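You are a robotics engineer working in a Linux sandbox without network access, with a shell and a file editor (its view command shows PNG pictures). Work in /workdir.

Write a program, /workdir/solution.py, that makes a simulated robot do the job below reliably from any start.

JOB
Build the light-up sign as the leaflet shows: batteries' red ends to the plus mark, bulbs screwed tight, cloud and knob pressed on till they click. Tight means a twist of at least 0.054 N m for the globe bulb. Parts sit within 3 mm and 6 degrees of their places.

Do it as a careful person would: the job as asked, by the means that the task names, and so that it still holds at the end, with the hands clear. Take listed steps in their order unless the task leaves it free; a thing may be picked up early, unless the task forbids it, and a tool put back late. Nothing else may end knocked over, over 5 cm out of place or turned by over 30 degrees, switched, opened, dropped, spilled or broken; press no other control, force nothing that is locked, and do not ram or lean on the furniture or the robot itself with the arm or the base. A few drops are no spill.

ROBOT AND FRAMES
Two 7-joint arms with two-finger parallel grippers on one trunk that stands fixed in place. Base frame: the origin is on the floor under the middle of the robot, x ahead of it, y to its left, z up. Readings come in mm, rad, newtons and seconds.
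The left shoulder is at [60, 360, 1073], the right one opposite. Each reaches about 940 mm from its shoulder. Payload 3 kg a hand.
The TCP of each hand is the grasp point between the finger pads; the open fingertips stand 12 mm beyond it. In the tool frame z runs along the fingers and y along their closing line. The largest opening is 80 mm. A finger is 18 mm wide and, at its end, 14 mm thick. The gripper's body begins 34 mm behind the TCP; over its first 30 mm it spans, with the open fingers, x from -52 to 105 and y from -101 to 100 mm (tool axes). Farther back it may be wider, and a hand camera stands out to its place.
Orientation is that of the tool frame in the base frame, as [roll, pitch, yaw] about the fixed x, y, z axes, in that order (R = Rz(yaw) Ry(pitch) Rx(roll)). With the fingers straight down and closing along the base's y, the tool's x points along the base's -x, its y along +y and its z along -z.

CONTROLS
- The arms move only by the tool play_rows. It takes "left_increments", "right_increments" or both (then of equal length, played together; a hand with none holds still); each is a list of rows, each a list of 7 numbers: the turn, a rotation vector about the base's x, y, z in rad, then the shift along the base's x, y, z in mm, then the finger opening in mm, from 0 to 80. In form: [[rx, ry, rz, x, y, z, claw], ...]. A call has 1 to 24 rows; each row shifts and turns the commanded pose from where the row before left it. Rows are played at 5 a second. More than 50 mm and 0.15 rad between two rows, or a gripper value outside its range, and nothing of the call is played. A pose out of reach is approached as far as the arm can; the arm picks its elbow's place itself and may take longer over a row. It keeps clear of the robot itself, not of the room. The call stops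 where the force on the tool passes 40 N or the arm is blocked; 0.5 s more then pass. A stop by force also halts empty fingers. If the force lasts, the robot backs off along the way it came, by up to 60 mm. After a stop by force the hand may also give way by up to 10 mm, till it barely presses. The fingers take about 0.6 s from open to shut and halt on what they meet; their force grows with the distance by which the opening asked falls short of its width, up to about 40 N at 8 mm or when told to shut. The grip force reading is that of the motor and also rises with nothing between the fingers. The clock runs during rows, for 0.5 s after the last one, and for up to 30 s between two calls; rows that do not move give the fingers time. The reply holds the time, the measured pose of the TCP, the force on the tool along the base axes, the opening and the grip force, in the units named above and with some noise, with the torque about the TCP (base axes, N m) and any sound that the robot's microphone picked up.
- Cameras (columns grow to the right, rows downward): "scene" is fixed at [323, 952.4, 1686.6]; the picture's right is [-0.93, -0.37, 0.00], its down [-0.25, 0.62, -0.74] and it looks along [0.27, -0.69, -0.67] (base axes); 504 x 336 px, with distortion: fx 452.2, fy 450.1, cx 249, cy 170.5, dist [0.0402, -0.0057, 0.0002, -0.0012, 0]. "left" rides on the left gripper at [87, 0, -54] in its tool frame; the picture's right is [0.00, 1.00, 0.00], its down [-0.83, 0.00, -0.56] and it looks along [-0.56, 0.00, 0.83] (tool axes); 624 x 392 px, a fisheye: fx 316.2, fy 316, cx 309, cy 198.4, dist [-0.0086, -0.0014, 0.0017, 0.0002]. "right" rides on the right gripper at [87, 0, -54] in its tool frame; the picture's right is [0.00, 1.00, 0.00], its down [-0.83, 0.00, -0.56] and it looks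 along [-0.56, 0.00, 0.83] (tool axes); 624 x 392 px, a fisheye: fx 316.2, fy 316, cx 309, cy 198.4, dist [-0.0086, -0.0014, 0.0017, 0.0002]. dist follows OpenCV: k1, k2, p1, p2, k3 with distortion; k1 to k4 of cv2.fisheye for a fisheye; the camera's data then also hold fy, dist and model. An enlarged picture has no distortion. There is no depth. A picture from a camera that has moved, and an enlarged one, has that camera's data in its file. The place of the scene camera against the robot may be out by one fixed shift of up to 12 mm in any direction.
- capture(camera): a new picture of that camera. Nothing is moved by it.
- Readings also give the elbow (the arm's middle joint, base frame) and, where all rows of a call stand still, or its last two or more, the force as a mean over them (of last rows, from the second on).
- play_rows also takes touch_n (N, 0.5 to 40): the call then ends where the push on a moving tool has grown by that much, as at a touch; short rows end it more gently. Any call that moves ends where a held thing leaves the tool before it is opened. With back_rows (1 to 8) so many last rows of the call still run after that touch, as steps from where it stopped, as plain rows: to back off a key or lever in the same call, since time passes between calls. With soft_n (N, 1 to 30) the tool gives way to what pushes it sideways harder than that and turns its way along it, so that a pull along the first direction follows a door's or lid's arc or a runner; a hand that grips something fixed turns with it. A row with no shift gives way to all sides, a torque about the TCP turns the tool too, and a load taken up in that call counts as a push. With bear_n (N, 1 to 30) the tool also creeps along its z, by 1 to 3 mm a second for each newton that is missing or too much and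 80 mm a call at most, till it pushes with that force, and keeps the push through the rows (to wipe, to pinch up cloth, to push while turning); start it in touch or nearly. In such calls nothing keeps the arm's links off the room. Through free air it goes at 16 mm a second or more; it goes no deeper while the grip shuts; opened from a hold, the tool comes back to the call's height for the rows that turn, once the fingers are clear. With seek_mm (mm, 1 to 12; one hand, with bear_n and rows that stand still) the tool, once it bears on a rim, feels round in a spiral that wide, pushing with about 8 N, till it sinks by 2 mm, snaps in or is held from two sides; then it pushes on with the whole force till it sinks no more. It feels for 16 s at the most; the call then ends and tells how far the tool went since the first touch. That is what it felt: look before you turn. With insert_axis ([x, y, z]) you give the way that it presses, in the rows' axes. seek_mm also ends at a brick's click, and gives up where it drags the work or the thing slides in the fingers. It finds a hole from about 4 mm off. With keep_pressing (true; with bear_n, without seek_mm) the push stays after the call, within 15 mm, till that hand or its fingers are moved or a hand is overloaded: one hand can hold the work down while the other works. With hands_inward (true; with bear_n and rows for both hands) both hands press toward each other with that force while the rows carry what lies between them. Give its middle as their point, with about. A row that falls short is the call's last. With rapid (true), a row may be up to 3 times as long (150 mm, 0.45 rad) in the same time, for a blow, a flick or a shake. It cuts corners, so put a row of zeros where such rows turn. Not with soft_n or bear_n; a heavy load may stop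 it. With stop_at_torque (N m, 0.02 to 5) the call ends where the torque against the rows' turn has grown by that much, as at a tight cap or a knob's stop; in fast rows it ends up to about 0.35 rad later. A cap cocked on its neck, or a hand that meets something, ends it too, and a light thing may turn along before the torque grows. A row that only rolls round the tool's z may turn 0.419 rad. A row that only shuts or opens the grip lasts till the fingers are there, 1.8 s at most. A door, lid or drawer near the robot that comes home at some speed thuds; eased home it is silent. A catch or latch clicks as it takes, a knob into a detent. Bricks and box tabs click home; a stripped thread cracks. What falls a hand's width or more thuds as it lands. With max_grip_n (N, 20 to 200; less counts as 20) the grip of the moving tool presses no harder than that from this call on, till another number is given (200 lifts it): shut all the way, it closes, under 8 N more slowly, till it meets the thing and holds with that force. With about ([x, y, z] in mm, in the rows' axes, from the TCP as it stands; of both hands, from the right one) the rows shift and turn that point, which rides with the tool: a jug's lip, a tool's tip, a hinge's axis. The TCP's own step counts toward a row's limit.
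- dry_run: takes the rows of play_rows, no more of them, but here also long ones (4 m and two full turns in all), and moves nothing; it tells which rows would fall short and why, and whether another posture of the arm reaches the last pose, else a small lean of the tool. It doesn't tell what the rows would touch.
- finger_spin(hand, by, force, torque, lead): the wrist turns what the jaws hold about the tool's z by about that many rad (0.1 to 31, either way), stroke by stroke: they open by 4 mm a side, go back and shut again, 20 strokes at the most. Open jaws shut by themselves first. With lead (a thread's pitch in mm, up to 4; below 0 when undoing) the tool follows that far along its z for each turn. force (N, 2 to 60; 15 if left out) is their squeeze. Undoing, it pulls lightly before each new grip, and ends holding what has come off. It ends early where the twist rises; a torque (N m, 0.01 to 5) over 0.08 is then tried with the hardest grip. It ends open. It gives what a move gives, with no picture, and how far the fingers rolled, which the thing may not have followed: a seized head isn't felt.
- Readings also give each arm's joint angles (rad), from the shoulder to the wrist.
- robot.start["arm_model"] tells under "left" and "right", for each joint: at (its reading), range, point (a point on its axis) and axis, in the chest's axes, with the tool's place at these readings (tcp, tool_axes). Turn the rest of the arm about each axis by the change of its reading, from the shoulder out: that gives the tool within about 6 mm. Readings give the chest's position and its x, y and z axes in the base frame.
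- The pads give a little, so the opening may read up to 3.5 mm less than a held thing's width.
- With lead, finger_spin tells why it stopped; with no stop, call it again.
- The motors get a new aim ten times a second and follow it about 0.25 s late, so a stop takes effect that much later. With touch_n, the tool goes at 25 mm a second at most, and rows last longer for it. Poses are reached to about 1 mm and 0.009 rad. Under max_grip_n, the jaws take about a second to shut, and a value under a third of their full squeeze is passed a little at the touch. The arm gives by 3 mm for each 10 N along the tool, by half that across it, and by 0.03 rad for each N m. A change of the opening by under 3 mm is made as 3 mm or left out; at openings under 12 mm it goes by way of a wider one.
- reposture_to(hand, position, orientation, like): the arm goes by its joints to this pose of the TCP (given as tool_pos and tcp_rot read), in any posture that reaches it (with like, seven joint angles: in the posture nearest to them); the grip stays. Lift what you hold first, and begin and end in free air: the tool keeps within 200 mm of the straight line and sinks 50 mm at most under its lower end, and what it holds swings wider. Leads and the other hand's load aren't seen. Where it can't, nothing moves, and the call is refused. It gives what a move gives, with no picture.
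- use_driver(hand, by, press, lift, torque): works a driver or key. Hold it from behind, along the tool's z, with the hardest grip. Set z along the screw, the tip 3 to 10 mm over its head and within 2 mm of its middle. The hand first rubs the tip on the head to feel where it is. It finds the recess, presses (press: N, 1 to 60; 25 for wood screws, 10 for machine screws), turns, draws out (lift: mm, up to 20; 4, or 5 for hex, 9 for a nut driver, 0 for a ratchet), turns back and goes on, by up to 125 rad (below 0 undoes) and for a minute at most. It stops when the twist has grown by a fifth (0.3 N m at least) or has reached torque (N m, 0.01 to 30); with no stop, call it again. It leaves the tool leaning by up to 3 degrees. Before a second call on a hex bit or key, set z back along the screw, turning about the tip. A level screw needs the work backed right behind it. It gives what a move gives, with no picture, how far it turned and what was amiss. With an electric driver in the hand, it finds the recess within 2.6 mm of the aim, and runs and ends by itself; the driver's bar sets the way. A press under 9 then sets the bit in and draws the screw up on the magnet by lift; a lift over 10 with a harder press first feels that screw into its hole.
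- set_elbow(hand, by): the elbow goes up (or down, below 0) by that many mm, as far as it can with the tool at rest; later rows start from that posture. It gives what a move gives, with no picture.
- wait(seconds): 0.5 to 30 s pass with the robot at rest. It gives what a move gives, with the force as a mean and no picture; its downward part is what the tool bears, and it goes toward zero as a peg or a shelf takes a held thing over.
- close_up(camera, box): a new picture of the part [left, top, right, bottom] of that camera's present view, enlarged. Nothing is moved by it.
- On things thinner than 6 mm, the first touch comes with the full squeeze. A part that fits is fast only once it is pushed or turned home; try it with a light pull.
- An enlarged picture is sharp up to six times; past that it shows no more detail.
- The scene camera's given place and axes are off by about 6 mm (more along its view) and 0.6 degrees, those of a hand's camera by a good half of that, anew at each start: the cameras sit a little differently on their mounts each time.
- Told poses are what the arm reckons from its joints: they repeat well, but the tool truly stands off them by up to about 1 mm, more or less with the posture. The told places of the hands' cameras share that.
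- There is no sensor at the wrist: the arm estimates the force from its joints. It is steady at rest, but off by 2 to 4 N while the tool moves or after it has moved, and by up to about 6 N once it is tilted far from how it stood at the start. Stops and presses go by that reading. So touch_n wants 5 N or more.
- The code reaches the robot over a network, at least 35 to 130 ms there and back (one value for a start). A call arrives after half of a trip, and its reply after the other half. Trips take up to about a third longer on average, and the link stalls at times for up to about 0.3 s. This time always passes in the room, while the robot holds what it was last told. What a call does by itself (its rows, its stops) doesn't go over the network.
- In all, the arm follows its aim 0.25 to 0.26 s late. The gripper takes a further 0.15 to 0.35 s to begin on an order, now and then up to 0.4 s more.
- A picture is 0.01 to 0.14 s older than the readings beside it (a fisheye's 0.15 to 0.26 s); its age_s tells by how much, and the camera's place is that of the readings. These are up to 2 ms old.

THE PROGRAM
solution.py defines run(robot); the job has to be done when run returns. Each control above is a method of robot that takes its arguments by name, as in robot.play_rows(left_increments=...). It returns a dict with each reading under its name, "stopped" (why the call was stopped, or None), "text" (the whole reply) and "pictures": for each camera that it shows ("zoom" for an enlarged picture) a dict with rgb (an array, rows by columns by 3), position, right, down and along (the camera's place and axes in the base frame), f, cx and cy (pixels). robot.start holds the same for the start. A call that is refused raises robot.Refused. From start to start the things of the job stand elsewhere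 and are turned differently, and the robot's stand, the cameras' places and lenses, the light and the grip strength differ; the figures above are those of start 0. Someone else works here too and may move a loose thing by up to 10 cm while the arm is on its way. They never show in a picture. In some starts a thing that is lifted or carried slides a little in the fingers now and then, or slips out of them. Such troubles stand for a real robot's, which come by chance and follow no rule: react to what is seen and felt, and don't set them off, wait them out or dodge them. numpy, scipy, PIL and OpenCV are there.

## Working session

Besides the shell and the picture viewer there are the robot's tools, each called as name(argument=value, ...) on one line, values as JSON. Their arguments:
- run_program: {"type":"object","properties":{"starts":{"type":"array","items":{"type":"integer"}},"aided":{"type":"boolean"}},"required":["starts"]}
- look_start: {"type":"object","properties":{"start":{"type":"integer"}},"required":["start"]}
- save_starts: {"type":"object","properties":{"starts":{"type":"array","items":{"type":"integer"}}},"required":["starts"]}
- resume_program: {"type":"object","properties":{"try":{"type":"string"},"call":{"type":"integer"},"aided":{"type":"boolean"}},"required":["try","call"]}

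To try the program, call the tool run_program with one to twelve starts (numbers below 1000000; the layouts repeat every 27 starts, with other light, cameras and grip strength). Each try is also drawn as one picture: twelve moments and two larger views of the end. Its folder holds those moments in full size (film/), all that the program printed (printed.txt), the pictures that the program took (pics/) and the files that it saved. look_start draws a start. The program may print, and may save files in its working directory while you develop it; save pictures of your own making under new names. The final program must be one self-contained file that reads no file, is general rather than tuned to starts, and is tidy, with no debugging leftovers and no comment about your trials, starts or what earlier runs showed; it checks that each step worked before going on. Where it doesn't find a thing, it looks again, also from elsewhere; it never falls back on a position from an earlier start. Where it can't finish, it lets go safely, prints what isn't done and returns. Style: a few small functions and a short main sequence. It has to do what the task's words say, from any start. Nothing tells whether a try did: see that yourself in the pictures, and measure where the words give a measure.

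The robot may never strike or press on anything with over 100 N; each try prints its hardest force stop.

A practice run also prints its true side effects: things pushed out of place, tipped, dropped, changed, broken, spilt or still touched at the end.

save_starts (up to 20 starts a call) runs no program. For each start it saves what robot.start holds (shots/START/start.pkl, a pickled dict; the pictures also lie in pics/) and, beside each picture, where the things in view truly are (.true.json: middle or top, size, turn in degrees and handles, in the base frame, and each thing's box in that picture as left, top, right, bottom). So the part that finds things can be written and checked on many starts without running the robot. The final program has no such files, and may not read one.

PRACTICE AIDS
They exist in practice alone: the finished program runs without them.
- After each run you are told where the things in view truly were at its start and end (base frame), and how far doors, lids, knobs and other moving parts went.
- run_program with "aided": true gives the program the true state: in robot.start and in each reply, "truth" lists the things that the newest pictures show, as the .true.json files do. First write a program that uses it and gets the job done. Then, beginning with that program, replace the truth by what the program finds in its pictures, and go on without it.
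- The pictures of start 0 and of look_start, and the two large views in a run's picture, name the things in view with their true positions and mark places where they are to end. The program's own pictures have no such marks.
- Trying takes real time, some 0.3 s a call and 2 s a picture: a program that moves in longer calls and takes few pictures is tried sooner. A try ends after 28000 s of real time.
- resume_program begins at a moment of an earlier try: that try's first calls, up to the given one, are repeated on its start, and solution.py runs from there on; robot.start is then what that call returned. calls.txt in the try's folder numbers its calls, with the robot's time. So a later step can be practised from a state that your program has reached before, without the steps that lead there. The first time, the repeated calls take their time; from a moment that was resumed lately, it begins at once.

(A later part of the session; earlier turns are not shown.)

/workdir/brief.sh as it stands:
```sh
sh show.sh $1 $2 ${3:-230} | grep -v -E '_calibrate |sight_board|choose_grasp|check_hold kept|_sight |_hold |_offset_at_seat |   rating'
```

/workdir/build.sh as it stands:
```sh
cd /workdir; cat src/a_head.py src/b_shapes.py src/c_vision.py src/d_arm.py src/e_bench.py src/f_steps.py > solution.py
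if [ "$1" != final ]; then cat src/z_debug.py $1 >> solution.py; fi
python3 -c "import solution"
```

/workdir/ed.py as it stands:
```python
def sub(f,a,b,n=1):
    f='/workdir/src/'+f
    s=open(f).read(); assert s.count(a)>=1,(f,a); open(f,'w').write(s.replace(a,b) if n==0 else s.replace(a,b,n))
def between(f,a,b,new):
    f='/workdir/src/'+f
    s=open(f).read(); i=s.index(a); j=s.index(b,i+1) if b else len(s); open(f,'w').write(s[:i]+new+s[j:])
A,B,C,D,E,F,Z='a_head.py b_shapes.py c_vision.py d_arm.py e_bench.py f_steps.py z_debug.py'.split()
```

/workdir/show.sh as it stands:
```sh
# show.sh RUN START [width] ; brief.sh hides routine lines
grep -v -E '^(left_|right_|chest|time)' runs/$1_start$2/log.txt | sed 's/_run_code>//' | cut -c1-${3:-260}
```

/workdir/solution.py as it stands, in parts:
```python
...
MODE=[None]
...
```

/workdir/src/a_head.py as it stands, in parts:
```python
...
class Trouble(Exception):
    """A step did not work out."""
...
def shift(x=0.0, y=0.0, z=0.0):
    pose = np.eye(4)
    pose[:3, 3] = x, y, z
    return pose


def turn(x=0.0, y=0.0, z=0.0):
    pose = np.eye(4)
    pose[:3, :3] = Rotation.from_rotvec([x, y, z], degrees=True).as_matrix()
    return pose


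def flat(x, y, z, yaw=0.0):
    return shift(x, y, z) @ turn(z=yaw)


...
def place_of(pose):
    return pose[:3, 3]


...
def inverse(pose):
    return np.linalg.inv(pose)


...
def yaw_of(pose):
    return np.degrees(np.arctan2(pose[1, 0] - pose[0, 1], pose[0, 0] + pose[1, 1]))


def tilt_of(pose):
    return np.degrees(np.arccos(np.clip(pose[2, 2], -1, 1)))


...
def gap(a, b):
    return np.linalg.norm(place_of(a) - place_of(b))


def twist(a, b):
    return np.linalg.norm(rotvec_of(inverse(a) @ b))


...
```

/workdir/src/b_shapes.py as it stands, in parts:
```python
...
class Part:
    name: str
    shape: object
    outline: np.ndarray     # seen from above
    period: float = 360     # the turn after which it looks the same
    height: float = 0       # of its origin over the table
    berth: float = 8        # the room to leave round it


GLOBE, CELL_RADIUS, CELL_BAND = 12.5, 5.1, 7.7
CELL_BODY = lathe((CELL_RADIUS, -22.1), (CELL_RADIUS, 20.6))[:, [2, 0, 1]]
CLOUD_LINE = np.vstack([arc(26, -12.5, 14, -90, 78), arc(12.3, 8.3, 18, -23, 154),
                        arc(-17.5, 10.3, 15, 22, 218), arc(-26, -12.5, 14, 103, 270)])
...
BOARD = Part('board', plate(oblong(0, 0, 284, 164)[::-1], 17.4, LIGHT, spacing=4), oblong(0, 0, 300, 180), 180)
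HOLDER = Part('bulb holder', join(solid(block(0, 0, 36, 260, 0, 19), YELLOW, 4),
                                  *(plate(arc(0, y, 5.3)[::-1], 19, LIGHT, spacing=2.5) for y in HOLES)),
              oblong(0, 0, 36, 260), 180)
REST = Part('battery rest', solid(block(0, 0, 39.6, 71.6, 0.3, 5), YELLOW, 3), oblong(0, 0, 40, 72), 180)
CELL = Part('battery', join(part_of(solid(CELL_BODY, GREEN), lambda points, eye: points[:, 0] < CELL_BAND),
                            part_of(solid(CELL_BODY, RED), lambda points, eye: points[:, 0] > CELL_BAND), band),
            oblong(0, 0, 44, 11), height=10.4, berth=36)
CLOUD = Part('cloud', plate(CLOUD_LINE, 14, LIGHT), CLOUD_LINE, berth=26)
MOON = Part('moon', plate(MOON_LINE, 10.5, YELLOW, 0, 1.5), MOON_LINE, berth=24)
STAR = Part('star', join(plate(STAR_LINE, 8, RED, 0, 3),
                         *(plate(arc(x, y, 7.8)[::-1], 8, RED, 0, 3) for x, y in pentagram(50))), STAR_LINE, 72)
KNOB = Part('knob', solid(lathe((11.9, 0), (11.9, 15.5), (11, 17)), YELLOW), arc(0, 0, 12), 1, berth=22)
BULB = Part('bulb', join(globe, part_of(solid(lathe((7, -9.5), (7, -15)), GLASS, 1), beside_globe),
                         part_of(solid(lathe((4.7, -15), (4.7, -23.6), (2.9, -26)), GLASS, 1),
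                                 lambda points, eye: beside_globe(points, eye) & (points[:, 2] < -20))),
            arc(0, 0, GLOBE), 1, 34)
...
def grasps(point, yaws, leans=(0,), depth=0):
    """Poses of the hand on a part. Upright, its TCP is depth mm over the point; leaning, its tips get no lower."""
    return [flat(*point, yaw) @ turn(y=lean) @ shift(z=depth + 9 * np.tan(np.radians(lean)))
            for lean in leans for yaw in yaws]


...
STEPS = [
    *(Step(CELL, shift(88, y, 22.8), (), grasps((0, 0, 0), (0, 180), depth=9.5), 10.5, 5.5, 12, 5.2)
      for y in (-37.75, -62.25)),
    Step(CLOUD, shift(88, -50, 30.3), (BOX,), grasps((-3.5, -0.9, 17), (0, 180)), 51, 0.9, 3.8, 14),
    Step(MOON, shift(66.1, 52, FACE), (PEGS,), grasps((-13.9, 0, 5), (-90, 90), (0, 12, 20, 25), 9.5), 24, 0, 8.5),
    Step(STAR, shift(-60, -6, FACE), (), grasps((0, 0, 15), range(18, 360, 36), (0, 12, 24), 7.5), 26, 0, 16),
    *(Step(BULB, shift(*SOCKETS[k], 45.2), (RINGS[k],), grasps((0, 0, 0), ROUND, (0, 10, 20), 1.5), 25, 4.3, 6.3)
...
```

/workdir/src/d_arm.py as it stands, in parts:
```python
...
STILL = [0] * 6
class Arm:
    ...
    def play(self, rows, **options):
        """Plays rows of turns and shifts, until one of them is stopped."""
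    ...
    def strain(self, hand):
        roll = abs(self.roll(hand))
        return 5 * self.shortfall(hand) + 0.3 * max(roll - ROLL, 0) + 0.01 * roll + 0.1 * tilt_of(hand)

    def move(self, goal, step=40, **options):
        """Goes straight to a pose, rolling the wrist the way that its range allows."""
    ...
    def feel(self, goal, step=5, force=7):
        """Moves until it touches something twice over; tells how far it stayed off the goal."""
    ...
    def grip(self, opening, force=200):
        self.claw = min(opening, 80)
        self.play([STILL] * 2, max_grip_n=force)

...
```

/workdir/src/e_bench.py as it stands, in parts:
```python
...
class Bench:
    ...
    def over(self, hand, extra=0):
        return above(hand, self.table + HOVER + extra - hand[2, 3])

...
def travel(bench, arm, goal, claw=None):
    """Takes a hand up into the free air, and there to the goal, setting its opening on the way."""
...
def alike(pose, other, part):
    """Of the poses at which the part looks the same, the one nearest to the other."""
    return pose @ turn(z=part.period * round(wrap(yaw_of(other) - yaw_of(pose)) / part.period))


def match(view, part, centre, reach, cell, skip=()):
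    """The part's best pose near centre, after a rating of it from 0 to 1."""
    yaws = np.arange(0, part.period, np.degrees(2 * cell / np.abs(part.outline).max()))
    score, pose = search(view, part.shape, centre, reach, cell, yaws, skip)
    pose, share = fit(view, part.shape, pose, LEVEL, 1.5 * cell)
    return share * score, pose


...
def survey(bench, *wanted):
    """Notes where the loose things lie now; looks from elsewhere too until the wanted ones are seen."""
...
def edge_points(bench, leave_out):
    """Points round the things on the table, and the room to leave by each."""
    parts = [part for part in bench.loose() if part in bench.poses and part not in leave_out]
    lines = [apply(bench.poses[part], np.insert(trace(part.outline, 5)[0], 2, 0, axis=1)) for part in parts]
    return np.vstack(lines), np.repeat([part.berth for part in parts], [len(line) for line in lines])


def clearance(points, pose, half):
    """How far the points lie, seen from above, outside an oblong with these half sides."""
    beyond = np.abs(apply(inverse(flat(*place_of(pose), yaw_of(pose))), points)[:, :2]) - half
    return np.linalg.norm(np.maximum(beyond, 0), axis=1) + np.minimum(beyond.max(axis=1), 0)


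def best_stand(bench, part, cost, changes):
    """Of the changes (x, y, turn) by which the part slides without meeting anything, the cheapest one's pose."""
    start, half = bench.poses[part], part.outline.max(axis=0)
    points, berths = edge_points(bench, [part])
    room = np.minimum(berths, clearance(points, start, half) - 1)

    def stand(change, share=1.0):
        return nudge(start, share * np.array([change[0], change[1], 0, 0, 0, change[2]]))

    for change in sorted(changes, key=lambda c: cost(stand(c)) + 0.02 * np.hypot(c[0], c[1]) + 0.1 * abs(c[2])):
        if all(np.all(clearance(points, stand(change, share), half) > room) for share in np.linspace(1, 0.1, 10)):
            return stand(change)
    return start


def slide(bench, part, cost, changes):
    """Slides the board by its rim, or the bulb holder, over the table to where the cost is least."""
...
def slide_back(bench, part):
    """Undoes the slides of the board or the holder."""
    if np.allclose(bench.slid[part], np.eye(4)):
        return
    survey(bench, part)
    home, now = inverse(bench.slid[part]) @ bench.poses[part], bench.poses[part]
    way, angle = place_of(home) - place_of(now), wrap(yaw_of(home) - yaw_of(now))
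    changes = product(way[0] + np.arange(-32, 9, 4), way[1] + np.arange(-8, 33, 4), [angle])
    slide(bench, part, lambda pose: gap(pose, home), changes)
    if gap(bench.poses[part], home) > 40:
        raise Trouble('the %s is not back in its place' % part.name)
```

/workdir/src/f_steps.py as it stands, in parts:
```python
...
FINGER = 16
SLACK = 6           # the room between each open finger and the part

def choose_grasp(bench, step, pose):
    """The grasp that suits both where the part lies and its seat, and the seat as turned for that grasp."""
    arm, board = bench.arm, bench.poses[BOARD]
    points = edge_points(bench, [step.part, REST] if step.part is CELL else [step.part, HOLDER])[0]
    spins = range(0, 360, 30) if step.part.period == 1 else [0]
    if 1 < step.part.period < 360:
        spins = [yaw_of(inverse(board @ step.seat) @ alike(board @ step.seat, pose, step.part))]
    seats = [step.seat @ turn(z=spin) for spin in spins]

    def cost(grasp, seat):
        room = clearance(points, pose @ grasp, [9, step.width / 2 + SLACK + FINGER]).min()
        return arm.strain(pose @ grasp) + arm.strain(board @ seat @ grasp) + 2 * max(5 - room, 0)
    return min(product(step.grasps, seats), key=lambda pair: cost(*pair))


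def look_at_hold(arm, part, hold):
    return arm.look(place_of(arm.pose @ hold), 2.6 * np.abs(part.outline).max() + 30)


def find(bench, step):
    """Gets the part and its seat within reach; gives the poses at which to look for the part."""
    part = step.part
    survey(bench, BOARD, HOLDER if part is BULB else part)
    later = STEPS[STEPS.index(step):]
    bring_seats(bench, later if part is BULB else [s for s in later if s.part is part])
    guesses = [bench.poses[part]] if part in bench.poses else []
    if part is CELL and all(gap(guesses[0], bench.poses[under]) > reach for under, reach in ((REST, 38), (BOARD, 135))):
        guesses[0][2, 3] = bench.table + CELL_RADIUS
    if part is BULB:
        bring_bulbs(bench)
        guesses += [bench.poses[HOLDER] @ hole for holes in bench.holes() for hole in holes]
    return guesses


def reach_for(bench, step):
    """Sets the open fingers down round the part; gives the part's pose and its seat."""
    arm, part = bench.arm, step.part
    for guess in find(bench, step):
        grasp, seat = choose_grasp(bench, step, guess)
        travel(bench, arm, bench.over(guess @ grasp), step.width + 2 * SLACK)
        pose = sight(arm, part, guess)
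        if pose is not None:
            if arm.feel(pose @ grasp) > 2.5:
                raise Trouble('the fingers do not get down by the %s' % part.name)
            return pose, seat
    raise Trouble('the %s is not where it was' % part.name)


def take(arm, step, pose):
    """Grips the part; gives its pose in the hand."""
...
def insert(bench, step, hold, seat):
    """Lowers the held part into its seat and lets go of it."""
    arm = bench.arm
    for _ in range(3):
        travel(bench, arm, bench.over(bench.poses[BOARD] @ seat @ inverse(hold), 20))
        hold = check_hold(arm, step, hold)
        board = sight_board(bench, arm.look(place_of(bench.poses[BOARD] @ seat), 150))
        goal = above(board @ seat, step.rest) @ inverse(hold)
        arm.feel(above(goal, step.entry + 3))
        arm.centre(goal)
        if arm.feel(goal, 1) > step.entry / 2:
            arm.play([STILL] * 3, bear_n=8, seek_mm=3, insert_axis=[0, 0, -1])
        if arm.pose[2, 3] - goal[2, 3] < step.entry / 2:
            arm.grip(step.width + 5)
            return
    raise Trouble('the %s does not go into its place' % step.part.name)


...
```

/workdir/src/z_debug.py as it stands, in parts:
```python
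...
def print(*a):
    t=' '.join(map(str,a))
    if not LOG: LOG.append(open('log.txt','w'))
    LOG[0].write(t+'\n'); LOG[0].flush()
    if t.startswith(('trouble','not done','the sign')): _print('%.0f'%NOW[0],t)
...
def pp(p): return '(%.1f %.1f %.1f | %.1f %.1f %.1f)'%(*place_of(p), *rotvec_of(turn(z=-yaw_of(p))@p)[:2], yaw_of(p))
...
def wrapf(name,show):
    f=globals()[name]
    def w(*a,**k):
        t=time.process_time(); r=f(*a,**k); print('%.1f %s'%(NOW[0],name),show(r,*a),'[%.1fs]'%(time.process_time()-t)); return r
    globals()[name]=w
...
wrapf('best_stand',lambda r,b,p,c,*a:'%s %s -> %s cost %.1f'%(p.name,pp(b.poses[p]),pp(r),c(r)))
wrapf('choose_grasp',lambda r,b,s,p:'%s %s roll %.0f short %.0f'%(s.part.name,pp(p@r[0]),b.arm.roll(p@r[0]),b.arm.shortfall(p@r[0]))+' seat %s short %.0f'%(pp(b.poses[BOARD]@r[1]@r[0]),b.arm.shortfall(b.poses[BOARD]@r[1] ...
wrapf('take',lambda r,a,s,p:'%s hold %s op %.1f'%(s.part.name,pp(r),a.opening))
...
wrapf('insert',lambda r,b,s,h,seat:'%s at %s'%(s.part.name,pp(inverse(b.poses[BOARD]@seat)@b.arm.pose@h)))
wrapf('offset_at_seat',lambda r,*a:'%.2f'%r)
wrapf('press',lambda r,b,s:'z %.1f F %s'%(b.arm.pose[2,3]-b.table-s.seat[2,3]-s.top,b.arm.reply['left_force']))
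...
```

```bash
cd /workdir && python3 - <<'E'
from ed import *
sub(B,"range(18, 360, 36), (0, 12, 24), 7.5)","range(18, 360, 36), (0, 12, 22, 32), 7.5)")
sub(B,"""    berth: float = 8        # the room to leave round it
""","""    berth: float = 8        # the room to leave round it

    @property
    def half(self):
        return np.abs(self.outline).max(axis=0)
""")
for f in (E,F): sub(f,"np.abs(part.outline).max()","max(part.half)",0)
sub(E,"""    start, half = bench.poses[part], part.outline.max(axis=0)
""","""    start, half = bench.poses[part], part.half
""")
between(E,"    changes = product(way[0] + np.arange(-32, 9, 4)","    if gap(bench.poses[part], home) > 40",'''    changes = product(*(np.r_[0, length + np.arange(-32, 33, 4)] for length in way[:2]), (angle, 0))
    slide(bench, part, lambda pose: gap(pose, home) + twist(pose, home), changes)
''')
sub(E,"    if gap(bench.poses[part], home) > 40:","    if gap(bench.poses[part], home) + twist(bench.poses[part], home) > 30:")
between(F,"def choose_grasp(","def look_at_hold",'''def finger_room(step, hand, obstacles):
    """The room beside the open fingers of a hand that is round the part."""
    return clearance(obstacles, hand, [9, step.width / 2 + SLACK + FINGER]).min()


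def choose_grasp(bench, step, pose, obstacles):
    """The grasp that suits both where the part lies and its seat, and the seat as turned for that grasp."""
    arm, board = bench.arm, bench.poses[BOARD]
    spins = range(0, 360, 30) if step.part.period == 1 else [0]
    if 1 < step.part.period < 360:
        spins = [yaw_of(inverse(board @ step.seat) @ alike(board @ step.seat, pose, step.part))]
    seats = [step.seat @ turn(z=spin) for spin in spins]

    def cost(grasp, seat):
        crowding = max(5 - finger_room(step, pose @ grasp, obstacles), 0)
        return arm.strain(pose @ grasp) + arm.strain(board @ seat @ grasp) + 2 * crowding
    return min(product(step.grasps, seats), key=lambda pair: cost(*pair))


def make_room(bench, step, grasp, obstacles):
    """Drags a part with the shut fingertips to where the fingers fit round it; gives its new pose."""
    arm, start = bench.arm, bench.poses[step.part]
    goal = best_stand(bench, step.part, lambda pose: max(8 - finger_room(step, pose @ grasp, obstacles), 0),
                      product(range(-30, 31, 5), range(-30, 31, 5), [0]))
    top = flat(*place_of(start @ grasp)[:2], bench.table + 18, yaw_of(start @ grasp))
    travel(bench, arm, bench.over(top), 0)
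    arm.feel(top)
    arm.play([STILL] * 3, bear_n=8)
    arm.move(goal @ inverse(start) @ arm.pose, 3, bear_n=8)
    return goal


''')
between(F,"    guesses = [bench.poses[part]] if part in bench.poses else []","    if part is BULB:\n        bring_bulbs",'''    guesses = [bench.poses[part]] if part in bench.poses else []
    if part is CELL and all(clearance([place_of(guesses[0])], bench.poses[base], base.half) > 0 for base in (REST, BOARD)):
        guesses[0][2, 3] = bench.table + CELL_RADIUS
''')
sub(F,"""        grasp, seat = choose_grasp(bench, step, guess)
""","""        obstacles = edge_points(bench, [part, {CELL: REST, BULB: HOLDER}.get(part)])[0]
        grasp, seat = choose_grasp(bench, step, guess, obstacles)
        if guess[2, 3] < bench.table + 1 and finger_room(step, guess @ grasp, obstacles) < 1:
            guess = make_room(bench, step, grasp, obstacles)
""")
sub(F,"""        travel(bench, arm, bench.over(bench.poses[BOARD] @ seat @ inverse(hold), 20))
""","""        hand = bench.poses[BOARD] @ seat @ inverse(hold)
        # A leaning hand stands off, so that the part does not hide its seat from the camera.
        travel(bench, arm, bench.over(hand @ shift(x=tilt_of(hand) * max(step.part.half) / 35), 20))
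""")
sub(Z,"lambda r,b,s,p:'%s %s roll %.0f short %.0f'%(s.part.name,pp(p@r[0]),","lambda r,b,s,p,o:'%s room %.0f %s roll %.0f short %.0f'%(s.part.name,finger_room(s,p@r[0],o),pp(p@r[0]),")
sub(Z,"wrapf('offset_at_seat'","wrapf('make_room',lambda r,*a:pp(r))\nwrapf('offset_at_seat'")
E
cat > src/y_inject.py <<'E'


# ---- fault injection (dev)
ONCE=set(); MODE=[None]
def once(k):
    if k in ONCE: return False
    ONCE.add(k); return True
_ch=check_hold; _oas=offset_at_seat; _prep=prepare; _fp=fit_part
def check_hold(arm,step,hold):
    if MODE[0]=='back' and once(('h',step.part)): raise Trouble('INJECTED hold %s'%step.part.name)
    return _ch(arm,step,hold)
def carry(bench,step,goal):
    pose,seat=reach_for(bench,step); arm=bench.arm; hold=take(arm,step,pose)
    g=goal(pose)@inverse(hold); travel(bench,arm,bench.over(g)); arm.feel(g); arm.grip(step.width+12)
def crowd(bench,step,room=-10):
    "carries the part near the board's rim and drags it till a finger no longer fits"
    find(bench,step); arm=bench.arm; b=bench.poses[BOARD]
    if step.part is MOON: far,near=b@flat(-190-26,-45,0,180),b@flat(-150-26-7,-45,0,180)
    else: far,near=b@flat(-100,-90-26-30,0,0),b@flat(-100,-90-26-7,0,0)
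    carry(bench,step,lambda p:far); survey(bench,step.part); st=bench.poses[step.part]; g=step.grasps[0]
    top=flat(*place_of(st@g)[:2],bench.table+18,yaw_of(st@g)); top=min(top,top@turn(z=180),key=arm.strain)
    travel(bench,arm,bench.over(top),0); arm.feel(top); arm.play([STILL]*3,bear_n=8); arm.move(near@inverse(st)@arm.pose,3,bear_n=8)
    print('trouble: crowded',step.part.name,pp(near))
def fit_part(bench,step):
    m=MODE[0]
    if m=='cell' and step is STEPS[0] and once('c'):
        carry(bench,step,lambda p: flat(bench.poses[REST][0,3]-30,bench.poses[REST][1,3]+60,bench.table+6,yaw_of(p)+15))
    if m in('star','star2') and step.part is STAR and once('c'):
        keep=step.grasps; step.grasps=[g for g in keep if tilt_of(g)>30]
        try: carry(bench,step,lambda p: flat(*((925,380) if m=='star' else (880,400)),bench.table,yaw_of(p)-(72 if m=='star' else 0)))
        finally: step.grasps=keep
    if m=='cloud' and step.part is CLOUD and once('c'): crowd(bench,step)
    if m=='moon' and step.part is MOON and once('c'): crowd(bench,step)
    if m not in ('back','none') and step.part is BULB: print('trouble: (test ends)'); bench.done.append(step); return
    if m not in ('back','none') and step.part is KNOB: bench.done.append(step); return
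    _fp(bench,step)
def prepare(bench):
    _prep(bench)
    x,y=place_of(bench.poses[BOARD])[:2]; hx=bench.poses[HOLDER][0,3]
    table={'back':(779,81,784),'cloud':(806,71,706),'cell':(825,69,717),'star':(785,77,802),'star2':(779,76,796),'moon':(766,85,691),'none':(771,62,733)}
    MODE[0]=min(table,key=lambda k:np.abs(np.array(table[k])-[x,y,hx]).sum()); print('trouble: mode',MODE[0])
E
sh build.sh src/y_inject.py
```

```text
(no output)
```

run_program(starts=[58,62,81,86,64,83,28])

```text
start 58: the program ran to its end; ended at 1319 s after 599 calls; force stops 0; side effects: none; picture: runs/018_start58/film.png
truly, at the start (base frame, mm): sign board middle [779.0, 81.0, 757.0], turned -85.0 degrees; large star middle [759.0, 385.0, 751.0], turned -93.0 degrees; crescent moon middle [603.0, 355.0, 745.0], turned -135.0 degrees; globe bulb middle [674.0, -118.0, 767.0], turned -88.0 degrees; globe bulb middle [729.0, -117.0, 767.0], turned -88.0 degrees; globe bulb middle [784.0, -115.0, 767.0], turned -88.0 degrees; globe bulb middle [839.0, -114.0, 767.0], turned -88.0 degrees; globe bulb middle [894.0, -112.0, 767.0], turned -88.0 degrees; small battery middle [592.0, 53.0, 751.0], turned -78.0 degrees; small battery middle [633.0, 62.0, 751.0], turned -78.0 degrees; cloud cover middle [593.0, 188.0, 747.0], turned -86.0 degrees; dimmer knob middle [641.0, -18.0, 748.0], turned -110.0 degrees; battery rest middle [613.0, 58.0, 744.0], turned -78.0 degrees; bulb holder middle [784.0, -115.0, 749.0], turned -88.0 degrees
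truly, at the end (base frame, mm): sign board middle [775.0, 83.0, 757.0], turned -84.0 degrees; large star middle [770.0, 144.0, 765.0], turned -84.0 degrees; crescent moon middle [833.0, 30.0, 759.0], turned -84.0 degrees; globe bulb middle [813.0, 148.0, 778.0], turned 129.0 degrees; globe bulb middle [773.0, 191.0, 778.0], turned 159.0 degrees; globe bulb middle [783.0, 97.0, 778.0], turned 159.0 degrees; globe bulb middle [720.0, 167.0, 778.0], turned 159.0 degrees; globe bulb middle [726.0, 109.0, 778.0], turned 129.0 degrees; cloud cover middle [735.0, -9.0, 777.0], turned -84.0 degrees; dimmer knob middle [839.0, -23.0, 766.0], turned -104.0 degrees
49 trouble: mode back
80 trouble: INJECTED hold battery
200 trouble: INJECTED hold cloud
304 trouble: INJECTED hold moon
347 trouble: the moon is not well in the fingers
420 trouble: INJECTED hold star
512 trouble: INJECTED hold bulb
1202 trouble: INJECTED hold knob
1319 the sign is built

start 62: the program ran to its end; ended at 378 s after 246 calls; force stops 0; side effects: none; picture: runs/018_start62/film.png
truly, at the start (base frame, mm): sign board middle [806.0, 71.0, 757.0], turned -96.0 degrees; large star middle [752.0, 332.0, 751.0], turned -86.0 degrees; crescent moon middle [629.0, 294.0, 745.0], turned -121.0 degrees; globe bulb middle [597.0, -154.0, 767.0], turned -82.0 degrees; globe bulb middle [651.0, -147.0, 767.0], turned -82.0 degrees; globe bulb middle [706.0, -140.0, 767.0], turned -82.0 degrees; globe bulb middle [760.0, -132.0, 767.0], turned -82.0 degrees; globe bulb middle [815.0, -125.0, 767.0], turned -82.0 degrees; small battery middle [597.0, 38.0, 751.0], turned -80.0 degrees; small battery middle [638.0, 45.0, 751.0], turned -80.0 degrees; cloud cover middle [593.0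, 187.0, 747.0], turned -74.0 degrees; dimmer knob middle [632.0, -39.0, 748.0], turned -76.0 degrees; battery rest middle [618.0, 42.0, 744.0], turned -80.0 degrees; bulb holder middle [706.0, -140.0, 749.0], turned -82.0 degrees
truly, at the end (base frame, mm): sign board middle [808.0, 71.0, 757.0], turned -96.0 degrees; large star middle [815.0, 131.0, 765.0], turned -96.0 degrees; crescent moon middle [853.0, 6.0, 759.0], turned -96.0 degrees; globe bulb middle [597.0, -154.0, 767.0], turned -82.0 degrees; globe bulb middle [651.0, -147.0, 767.0], turned -82.0 degrees; globe bulb middle [706.0, -140.0, 767.0], turned -82.0 degrees; globe bulb middle [760.0, -132.0, 767.0], turned -82.0 degrees; globe bulb middle [815.0, -125.0, 767.0], turned -82.0 degrees; cloud cover middle [750.0, -11.0, 777.0], turned -96.0 degrees; dimmer knob middle [632.0, -39.0, 748.0], turned -76.0 degrees
36 trouble: mode cloud
191 trouble: crowded cloud (688.8 183.3 740.0 | 0.0 0.0 -95.9)
348 trouble: (test ends)
348 trouble: (test ends)
348 trouble: (test ends)
348 trouble: (test ends)
348 trouble: (test ends)
378 the sign is built

start 81: the program ran to its end; ended at 356 s after 226 calls; force stops 0; side effects: none; picture: runs/018_start81/film.png
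truly, at the start (base frame, mm): sign board middle [825.0, 69.0, 757.0], turned -84.0 degrees; large star middle [755.0, 353.0, 751.0], turned -87.0 degrees; crescent moon middle [603.0, 304.0, 745.0], turned -107.0 degrees; globe bulb middle [608.0, -132.0, 767.0], turned -96.0 degrees; globe bulb middle [663.0, -138.0, 767.0], turned -96.0 degrees; globe bulb middle [717.0, -143.0, 767.0], turned -96.0 degrees; globe bulb middle [772.0, -149.0, 767.0], turned -96.0 degrees; globe bulb middle [827.0, -154.0, 767.0], turned -96.0 degrees; small battery middle [601.0, 42.0, 751.0], turned -69.0 degrees; small battery middle [640.0, 57.0, 751.0], turned -69.0 degrees; cloud cover middle [616.0, 159.0, 747.0], turned -61.0 degrees; dimmer knob middle [630.0, -33.0, 748.0], turned -99.0 degrees; bulb holder middle [717.0, -143.0, 749.0], turned -96.0 degrees; battery rest middle [621.0, 49.0, 744.0], turned -69.0 degrees
truly, at the end (base frame, mm): sign board middle [826.0, 68.0, 757.0], turned -85.0 degrees; large star middle [822.0, 129.0, 765.0], turned -85.0 degrees; crescent moon middle [883.0, 13.0, 759.0], turned -84.0 degrees; globe bulb middle [608.0, -132.0, 767.0], turned -96.0 degrees; globe bulb middle [663.0, -138.0, 767.0], turned -96.0 degrees; globe bulb middle [717.0, -143.0, 767.0], turned -96.0 degrees; globe bulb middle [772.0, -149.0, 767.0], turned -96.0 degrees; globe bulb middle [827.0, -154.0, 767.0], turned -96.0 degrees; cloud cover middle [784.0, -24.0, 777.0], turned -85.0 degrees; dimmer knob middle [630.0, -33.0, 748.0], turned -99.0 degrees
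37 trouble: mode cell
327 trouble: (test ends)
327 trouble: (test ends)
327 trouble: (test ends)
327 trouble: (test ends)
327 trouble: (test ends)
356 the sign is built

start 86: the program ran to its end; ended at 384 s after 225 calls; force stops 0; side effects: none; picture: runs/018_start86/film.png
truly, at the start (base frame, mm): sign board middle [785.0, 77.0, 757.0], turned -85.0 degrees; large star middle [826.0, 342.0, 751.0], turned -90.0 degrees; crescent moon middle [643.0, 365.0, 745.0], turned -105.0 degrees; globe bulb middle [692.0, -122.0, 767.0], turned -95.0 degrees; globe bulb middle [747.0, -127.0, 767.0], turned -95.0 degrees; globe bulb middle [802.0, -132.0, 767.0], turned -95.0 degrees; globe bulb middle [856.0, -137.0, 767.0], turned -95.0 degrees; globe bulb middle [911.0, -142.0, 767.0], turned -95.0 degrees; small battery middle [580.0, 105.0, 751.0], turned -72.0 degrees; small battery middle [620.0, 118.0, 751.0], turned -72.0 degrees; cloud cover middle [612.0, 222.0, 747.0], turned -68.0 degrees; dimmer knob middle [589.0, 40.0, 748.0], turned -117.0 degrees; battery rest middle [600.0, 112.0, 744.0], turned -72.0 degrees; bulb holder middle [802.0, -132.0, 749.0], turned -95.0 degrees
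truly, at the end (base frame, mm): sign board middle [784.0, 77.0, 757.0], turned -85.0 degrees; large star middle [775.0, 131.0, 765.0], turned -157.0 degrees; crescent moon middle [841.0, 22.0, 759.0], turned -84.0 degrees; globe bulb middle [692.0, -122.0, 767.0], turned -95.0 degrees; globe bulb middle [747.0, -127.0, 767.0], turned -95.0 degrees; globe bulb middle [802.0, -132.0, 767.0], turned -95.0 degrees; globe bulb middle [856.0, -137.0, 767.0], turned -95.0 degrees; globe bulb middle [911.0, -142.0, 767.0], turned -95.0 degrees; small battery middle [730.0, -16.0, 763.0], turned -83.0 degrees; cloud cover middle [743.0, -14.0, 777.0], turned -85.0 degrees; dimmer knob middle [589.0, 40.0, 748.0], turned -117.0 degrees
39 trouble: mode star
345 trouble: (test ends)
345 trouble: (test ends)
345 trouble: (test ends)
345 trouble: (test ends)
345 trouble: (test ends)
384 the sign is built

start 64: the program ran to its end; ended at 319 s after 208 calls; force stops 0; side effects: none; picture: runs/018_start64/film.png
truly, at the start (base frame, mm): sign board middle [779.0, 76.0, 757.0], turned -84.0 degrees; large star middle [792.0, 348.0, 751.0], turned -76.0 degrees; crescent moon middle [644.0, 318.0, 745.0], turned -71.0 degrees; globe bulb middle [687.0, -155.0, 767.0], turned -82.0 degrees; globe bulb middle [741.0, -148.0, 767.0], turned -82.0 degrees; globe bulb middle [796.0, -140.0, 767.0], turned -82.0 degrees; globe bulb middle [851.0, -133.0, 767.0], turned -82.0 degrees; globe bulb middle [905.0, -126.0, 767.0], turned -82.0 degrees; small battery middle [595.0, 108.0, 751.0], turned -111.0 degrees; small battery middle [634.0, 93.0, 751.0], turned -111.0 degrees; cloud cover middle [588.0, 212.0, 747.0], turned -80.0 degrees; dimmer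 knob middle [607.0, 36.0, 748.0], turned -68.0 degrees; battery rest middle [615.0, 101.0, 744.0], turned -111.0 degrees; bulb holder middle [796.0, -140.0, 749.0], turned -82.0 degrees; blue t-shirt middle [764.0, 643.0, 763.0], its own corners (two of the hem, then the upper outer ends) [[675.0, 623.0, 742.0], [745.0, 564.0, 755.0], [819.0, 555.0, 751.0], [729.0, 744.0, 741.0]], the middle of its top edge [871.0, 610.0, 754.0], 24% lying open
truly, at the end (base frame, mm): sign board middle [779.0, 78.0, 757.0], turned -84.0 degrees; large star middle [773.0, 138.0, 765.0], turned -84.0 degrees; crescent moon middle [837.0, 24.0, 759.0], turned -83.0 degrees; globe bulb middle [687.0, -155.0, 767.0], turned -82.0 degrees; globe bulb middle [741.0, -148.0, 767.0], turned -82.0 degrees; globe bulb middle [796.0, -140.0, 767.0], turned -82.0 degrees; globe bulb middle [851.0, -133.0, 767.0], turned -82.0 degrees; globe bulb middle [905.0, -126.0, 767.0], turned -82.0 degrees; cloud cover middle [739.0, -15.0, 777.0], turned -84.0 degrees; dimmer knob middle [607.0, 36.0, 748.0], turned -68.0 degrees
37 trouble: mode star2
256 trouble: the part slipped out of the fingers
288 trouble: (test ends)
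288 trouble: (test ends)
288 trouble: (test ends)
288 trouble: (test ends)
288 trouble: (test ends)
319 the sign is built

start 83: the program ran to its end; ended at 396 s after 256 calls; force stops 0; side effects: none; picture: runs/018_start83/film.png
truly, at the start (base frame, mm): sign board middle [766.0, 85.0, 757.0], turned -89.0 degrees; large star middle [795.0, 355.0, 751.0], turned -92.0 degrees; crescent moon middle [637.0, 379.0, 745.0], turned -107.0 degrees; globe bulb middle [581.0, -136.0, 767.0], turned -90.0 degrees; globe bulb middle [636.0, -136.0, 767.0], turned -90.0 degrees; globe bulb middle [691.0, -136.0, 767.0], turned -90.0 degrees; globe bulb middle [746.0, -137.0, 767.0], turned -90.0 degrees; globe bulb middle [801.0, -137.0, 767.0], turned -90.0 degrees; small battery middle [578.0, 75.0, 751.0], turned -87.0 degrees; small battery middle [620.0, 77.0, 751.0], turned -87.0 degrees; cloud cover middle [599.0, 206.0, 747.0], turned -76.0 degrees; dimmer knob middle [584.0, 20.0, 748.0], turned -54.0 degrees; battery rest middle [599.0, 76.0, 744.0], turned -87.0 degrees; bulb holder middle [691.0, -136.0, 749.0], turned -90.0 degrees
truly, at the end (base frame, mm): sign board middle [767.0, 85.0, 757.0], turned -90.0 degrees; large star middle [768.0, 146.0, 765.0], turned -90.0 degrees; crescent moon middle [820.0, 26.0, 759.0], turned -90.0 degrees; globe bulb middle [581.0, -136.0, 767.0], turned -90.0 degrees; globe bulb middle [636.0, -136.0, 767.0], turned -90.0 degrees; globe bulb middle [691.0, -136.0, 767.0], turned -90.0 degrees; globe bulb middle [746.0, -137.0, 767.0], turned -90.0 degrees; globe bulb middle [801.0, -137.0, 767.0], turned -90.0 degrees; cloud cover middle [718.0, -3.0, 777.0], turned -90.0 degrees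; dimmer knob middle [584.0, 20.0, 748.0], turned -54.0 degrees
36 trouble: mode moon
269 trouble: crowded moon (712.9 310.2 740.2 | 0.0 0.0 84.9)
364 trouble: (test ends)
364 trouble: (test ends)
364 trouble: (test ends)
364 trouble: (test ends)
364 trouble: (test ends)
396 the sign is built

start 28: the program ran to its end; ended at 1078 s after 466 calls; force stops 0; side effects: none; picture: runs/018_start28/film.png
truly, at the start (base frame, mm): sign board middle [771.0, 62.0, 757.0], turned -92.0 degrees; large star middle [772.0, 323.0, 751.0], turned -82.0 degrees; crescent moon middle [621.0, 367.0, 745.0], turned -127.0 degrees; globe bulb middle [623.0, -140.0, 767.0], turned -88.0 degrees; globe bulb middle [678.0, -138.0, 767.0], turned -88.0 degrees; globe bulb middle [733.0, -136.0, 767.0], turned -88.0 degrees; globe bulb middle [788.0, -134.0, 767.0], turned -88.0 degrees; globe bulb middle [843.0, -132.0, 767.0], turned -88.0 degrees; small battery middle [583.0, 34.0, 751.0], turned -85.0 degrees; small battery middle [625.0, 37.0, 751.0], turned -85.0 degrees; cloud cover middle [609.0, 165.0, 747.0], turned -107.0 degrees; dimmer knob middle [579.0, -27.0, 748.0], turned -112.0 degrees; bulb holder middle [733.0, -136.0, 749.0], turned -88.0 degrees; battery rest middle [604.0, 36.0, 744.0], turned -85.0 degrees
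truly, at the end (base frame, mm): sign board middle [765.0, 64.0, 757.0], turned -90.0 degrees; large star middle [766.0, 124.0, 765.0], turned -90.0 degrees; crescent moon middle [818.0, 4.0, 759.0], turned -89.0 degrees; globe bulb middle [809.0, 124.0, 778.0], turned 123.0 degrees; globe bulb middle [774.0, 171.0, 778.0], turned 151.0 degrees; globe bulb middle [775.0, 76.0, 778.0], turned 153.0 degrees; globe bulb middle [718.0, 153.0, 778.0], turned 152.0 degrees; globe bulb middle [719.0, 94.0, 778.0], turned 123.0 degrees; cloud cover middle [717.0, -25.0, 777.0], turned -89.0 degrees; dimmer knob middle [818.0, -49.0, 766.0], turned -84.0 degrees
37 trouble: mode none
1078 the sign is built
```

```bash
cd /workdir && for s in 62 83; do echo == $s; sh show.sh 018 $s 170 | grep -A12 crowded | grep -v -E 'rating|_sight|_hold'; done; for s in 86 64; do echo == $s; sh show.sh 018 $s 170 | grep -E -A7 'choose_grasp star' | grep -E 'choose|take star|insert|left the'; done; echo == 81;  sh show.sh 018 81 170 | grep -E 'choose_grasp batt|take batt|snap' | head -9; grep -h choose_grasp runs/018_*/log.txt | awk '{print $3,$5}' | sort -k1,1 -k2,2n | awk '!s[$1]++'
```

```text
== 62
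trouble: crowded cloud (688.8 183.3 740.0 | 0.0 0.0 -95.9)
196.3 survey board(801 71 -96) holder(705 -140 97) rest(618 42 100) star(745 332 58) cloud(688 182 -96) moon(624 288 -121) knob(630 -38 -2) [0.7s]
196.3 choose_grasp cloud room -9 (687.8 185.6 757.0 | 0.0 0.0 -95.7) roll -35 short 0 seat (741.6 -7.8 787.3 | 0.0 0.0 -95.9) short 0 [0.0s]
196.3 best_stand cloud (688.4 182.0 740.0 | 0.0 0.0 -95.7) -> (663.4 182.0 740.0 | 0.0 0.0 -95.7) cost 0.0 [0.0s]
   205.0 make_room>feel>move (688.3 185.6 766.1 | 0.1 -0.0 -95.8) F[ 0.2  0.2 -0.8] op 0.0: stopped in row 18 (left hand): TOUCH
   206.1 make_room>feel>move (688.4 185.6 766.1 | 0.1 -0.0 -95.8) F[ 0.4  0.2 -0.4] op 0.0: stopped in row 2 (left hand): TOUCH
209.6 make_room (663.4 182.0 740.0 | 0.0 0.0 -95.7) [0.0s]
219.9 take cloud hold (3.8 1.2 -16.5 | -0.3 -0.1 -0.4) op 49.9 [0.1s]
== 83
trouble: crowded moon (712.9 310.2 740.2 | 0.0 0.0 84.9)
273.2 survey board(737 122 -91) holder(687 -136 89) rest(600 76 93) star(783 352 58) moon(714 328 92) knob(584 19 -0) [3.0s]
273.2 best_stand board (736.7 122.0 740.2 | 0.0 0.0 -91.4) -> (736.7 122.0 740.2 | 0.0 0.0 -91.4) cost 0.3 [0.1s]
273.2 choose_grasp moon room -1 (714.6 314.1 754.7 | 0.0 0.0 2.3) roll 51 short 0 seat (787.4 68.6 768.7 | 0.0 0.0 178.6) short 0 [0.0s]
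273.2 best_stand moon (714.1 328.0 740.2 | 0.0 0.0 92.3) -> (689.1 333.0 740.2 | 0.0 0.0 92.3) cost 0.0 [0.0s]
   283.3 make_room>feel>move (715.4 313.8 772.1 | 0.2 -0.2 2.5) F[-1.3  0.4  1.2] op 0.0: stopped in row 17 (left hand): TOUCH
   284.4 make_room>feel>move (715.4 313.7 772.1 | 0.1 -0.5 2.2) F[-0.2 -0.3  1.3] op 0.0: stopped in row 3 (left hand): TOUCH
287.9 make_room (689.1 333.0 740.2 | 0.0 0.0 92.3) [0.0s]
297.6 take moon hold (1.2 13.7 -14.5 | 0.0 0.5 90.4) op 23.3 [0.1s]
== 86
260.2 choose_grasp star room 59 (816.4 335.0 766.5 | -0.0 32.0 -107.9) roll -61 short 0 seat (738.6 169.4 780.5 | -0.0 32.0 -113.5) short 0 [0.0s]
273.6 take star hold (8.4 -0.4 -25.9 | -9.6 30.6 162.1) op 22.8 [0.1s]
306.1 choose_grasp star room 110 (918.8 379.0 766.5 | 0.0 32.0 -179.5) roll -136 short 0 seat (734.6 176.2 780.5 | 0.0 32.0 174.5) short 0 [0.0s]
320.5 take star hold (7.4 -0.4 -26.4 | 25.8 18.6 -126.2) op 22.8 [0.1s]
   042_hold insert>check_hold>check_hold 0.76 (683.2 179.9 840.5 | -0.9 -0.3 48.5) d (-0.9 0.3 0.6 | -0.0 1.0 0.2)
   043_insert place>insert>sight_board 0.67 (742.8 116.1 740.3 | 0.0 0.0 -95.5) d (0.4 -0.8 0.0 | 0.0 0.0 -0.2)
== 64
243.8 choose_grasp star room 57 (784.7 339.4 766.6 | -0.0 32.0 -94.2) roll -48 short 0 seat (750.3 178.4 780.6 | -0.0 32.0 -112.4) short 0 [0.0s]
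254.3 take star hold (7.6 -0.1 -26.8 | -9.6 30.6 162.1) op 23.0 [0.1s]
   255.7 carry>travel>move (783.8 338.2 820.8 | 0.2 32.0 -94.2) F[-0.3 -0.2  0.9] op 0.0: stopped in row 5 (left hand): the held thing left the tool; the commanded pose i
261.2 choose_grasp star room 45 (784.3 345.9 763.0 | 0.0 0.0 -58.1) roll -12 short 0 seat (753.0 184.9 777.0 | 0.0 0.0 -76.4) short 0 [0.0s]
271.0 take star hold (0.4 -0.4 -23.1 | -0.0 -0.1 125.8) op 24.1 [0.1s]
   040_hold insert>check_hold>check_hold 0.77 (753.5 184.4 841.4 | 0.0 0.1 49.6) d (-0.1 0.3 -0.8 | 0.1 0.1 -0.0)
   041_insert place>insert>sight_board 0.54 (755.6 125.0 740.5 | 0.0 0.0 -94.4) d (1.0 -0.6 0.0 | 0.0 0.0 -0.2)
== 81
70.1 choose_grasp battery room 55 (600.1 42.3 759.2 | 0.0 0.0 -67.5) roll 8 short 0 seat (757.5 -4.4 771.6 | 0.0 0.0 -85.2) short 0 [0.0s]
82.5 take battery hold (-0.1 0.1 -10.0 | 0.0 0.1 0.2) op 9.0 [0.1s]
96.1 choose_grasp battery room 31 (640.1 57.7 759.2 | 0.0 0.0 -67.4) roll 5 short 0 seat (757.4 -4.7 771.6 | 0.0 0.0 -85.2) short 0 [0.0s]
109.3 take battery hold (1.0 -0.0 -9.2 | 0.1 -0.0 0.1) op 9.0 [0.1s]
   135.8 fit_part>fit_part>press (758.7 -3.2 780.5 | -0.0 -0.2 -85.3) F[ 0.5 -0.4  9. ] op 0.0: heard: snap
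140.8 choose_grasp battery room 0 (586.7 109.2 753.9 | 0.0 0.0 -55.2) roll 15 short 0 seat (733.1 -6.2 771.6 | 0.0 0.0 -85.2) short 0 [0.0s]
151.5 take battery hold (0.7 0.3 -9.0 | -0.0 -0.1 0.2) op 9.2 [0.1s]
   177.5 fit_part>fit_part>press (735.6 -4.7 780.3 | 0.3 -0.3 -85.0) F[-2.3  0.9 18.2] op 0.0: heard: snap
   221.7 fit_part>fit_part>press (746.7 -4.2 796.2 | 0.1 -0.1 -85.1) F[-1.8  3.1 30.1] op 0.0: heard: snap
battery 0
bulb 27
cloud -9
knob 28
moon -1
star 45
```

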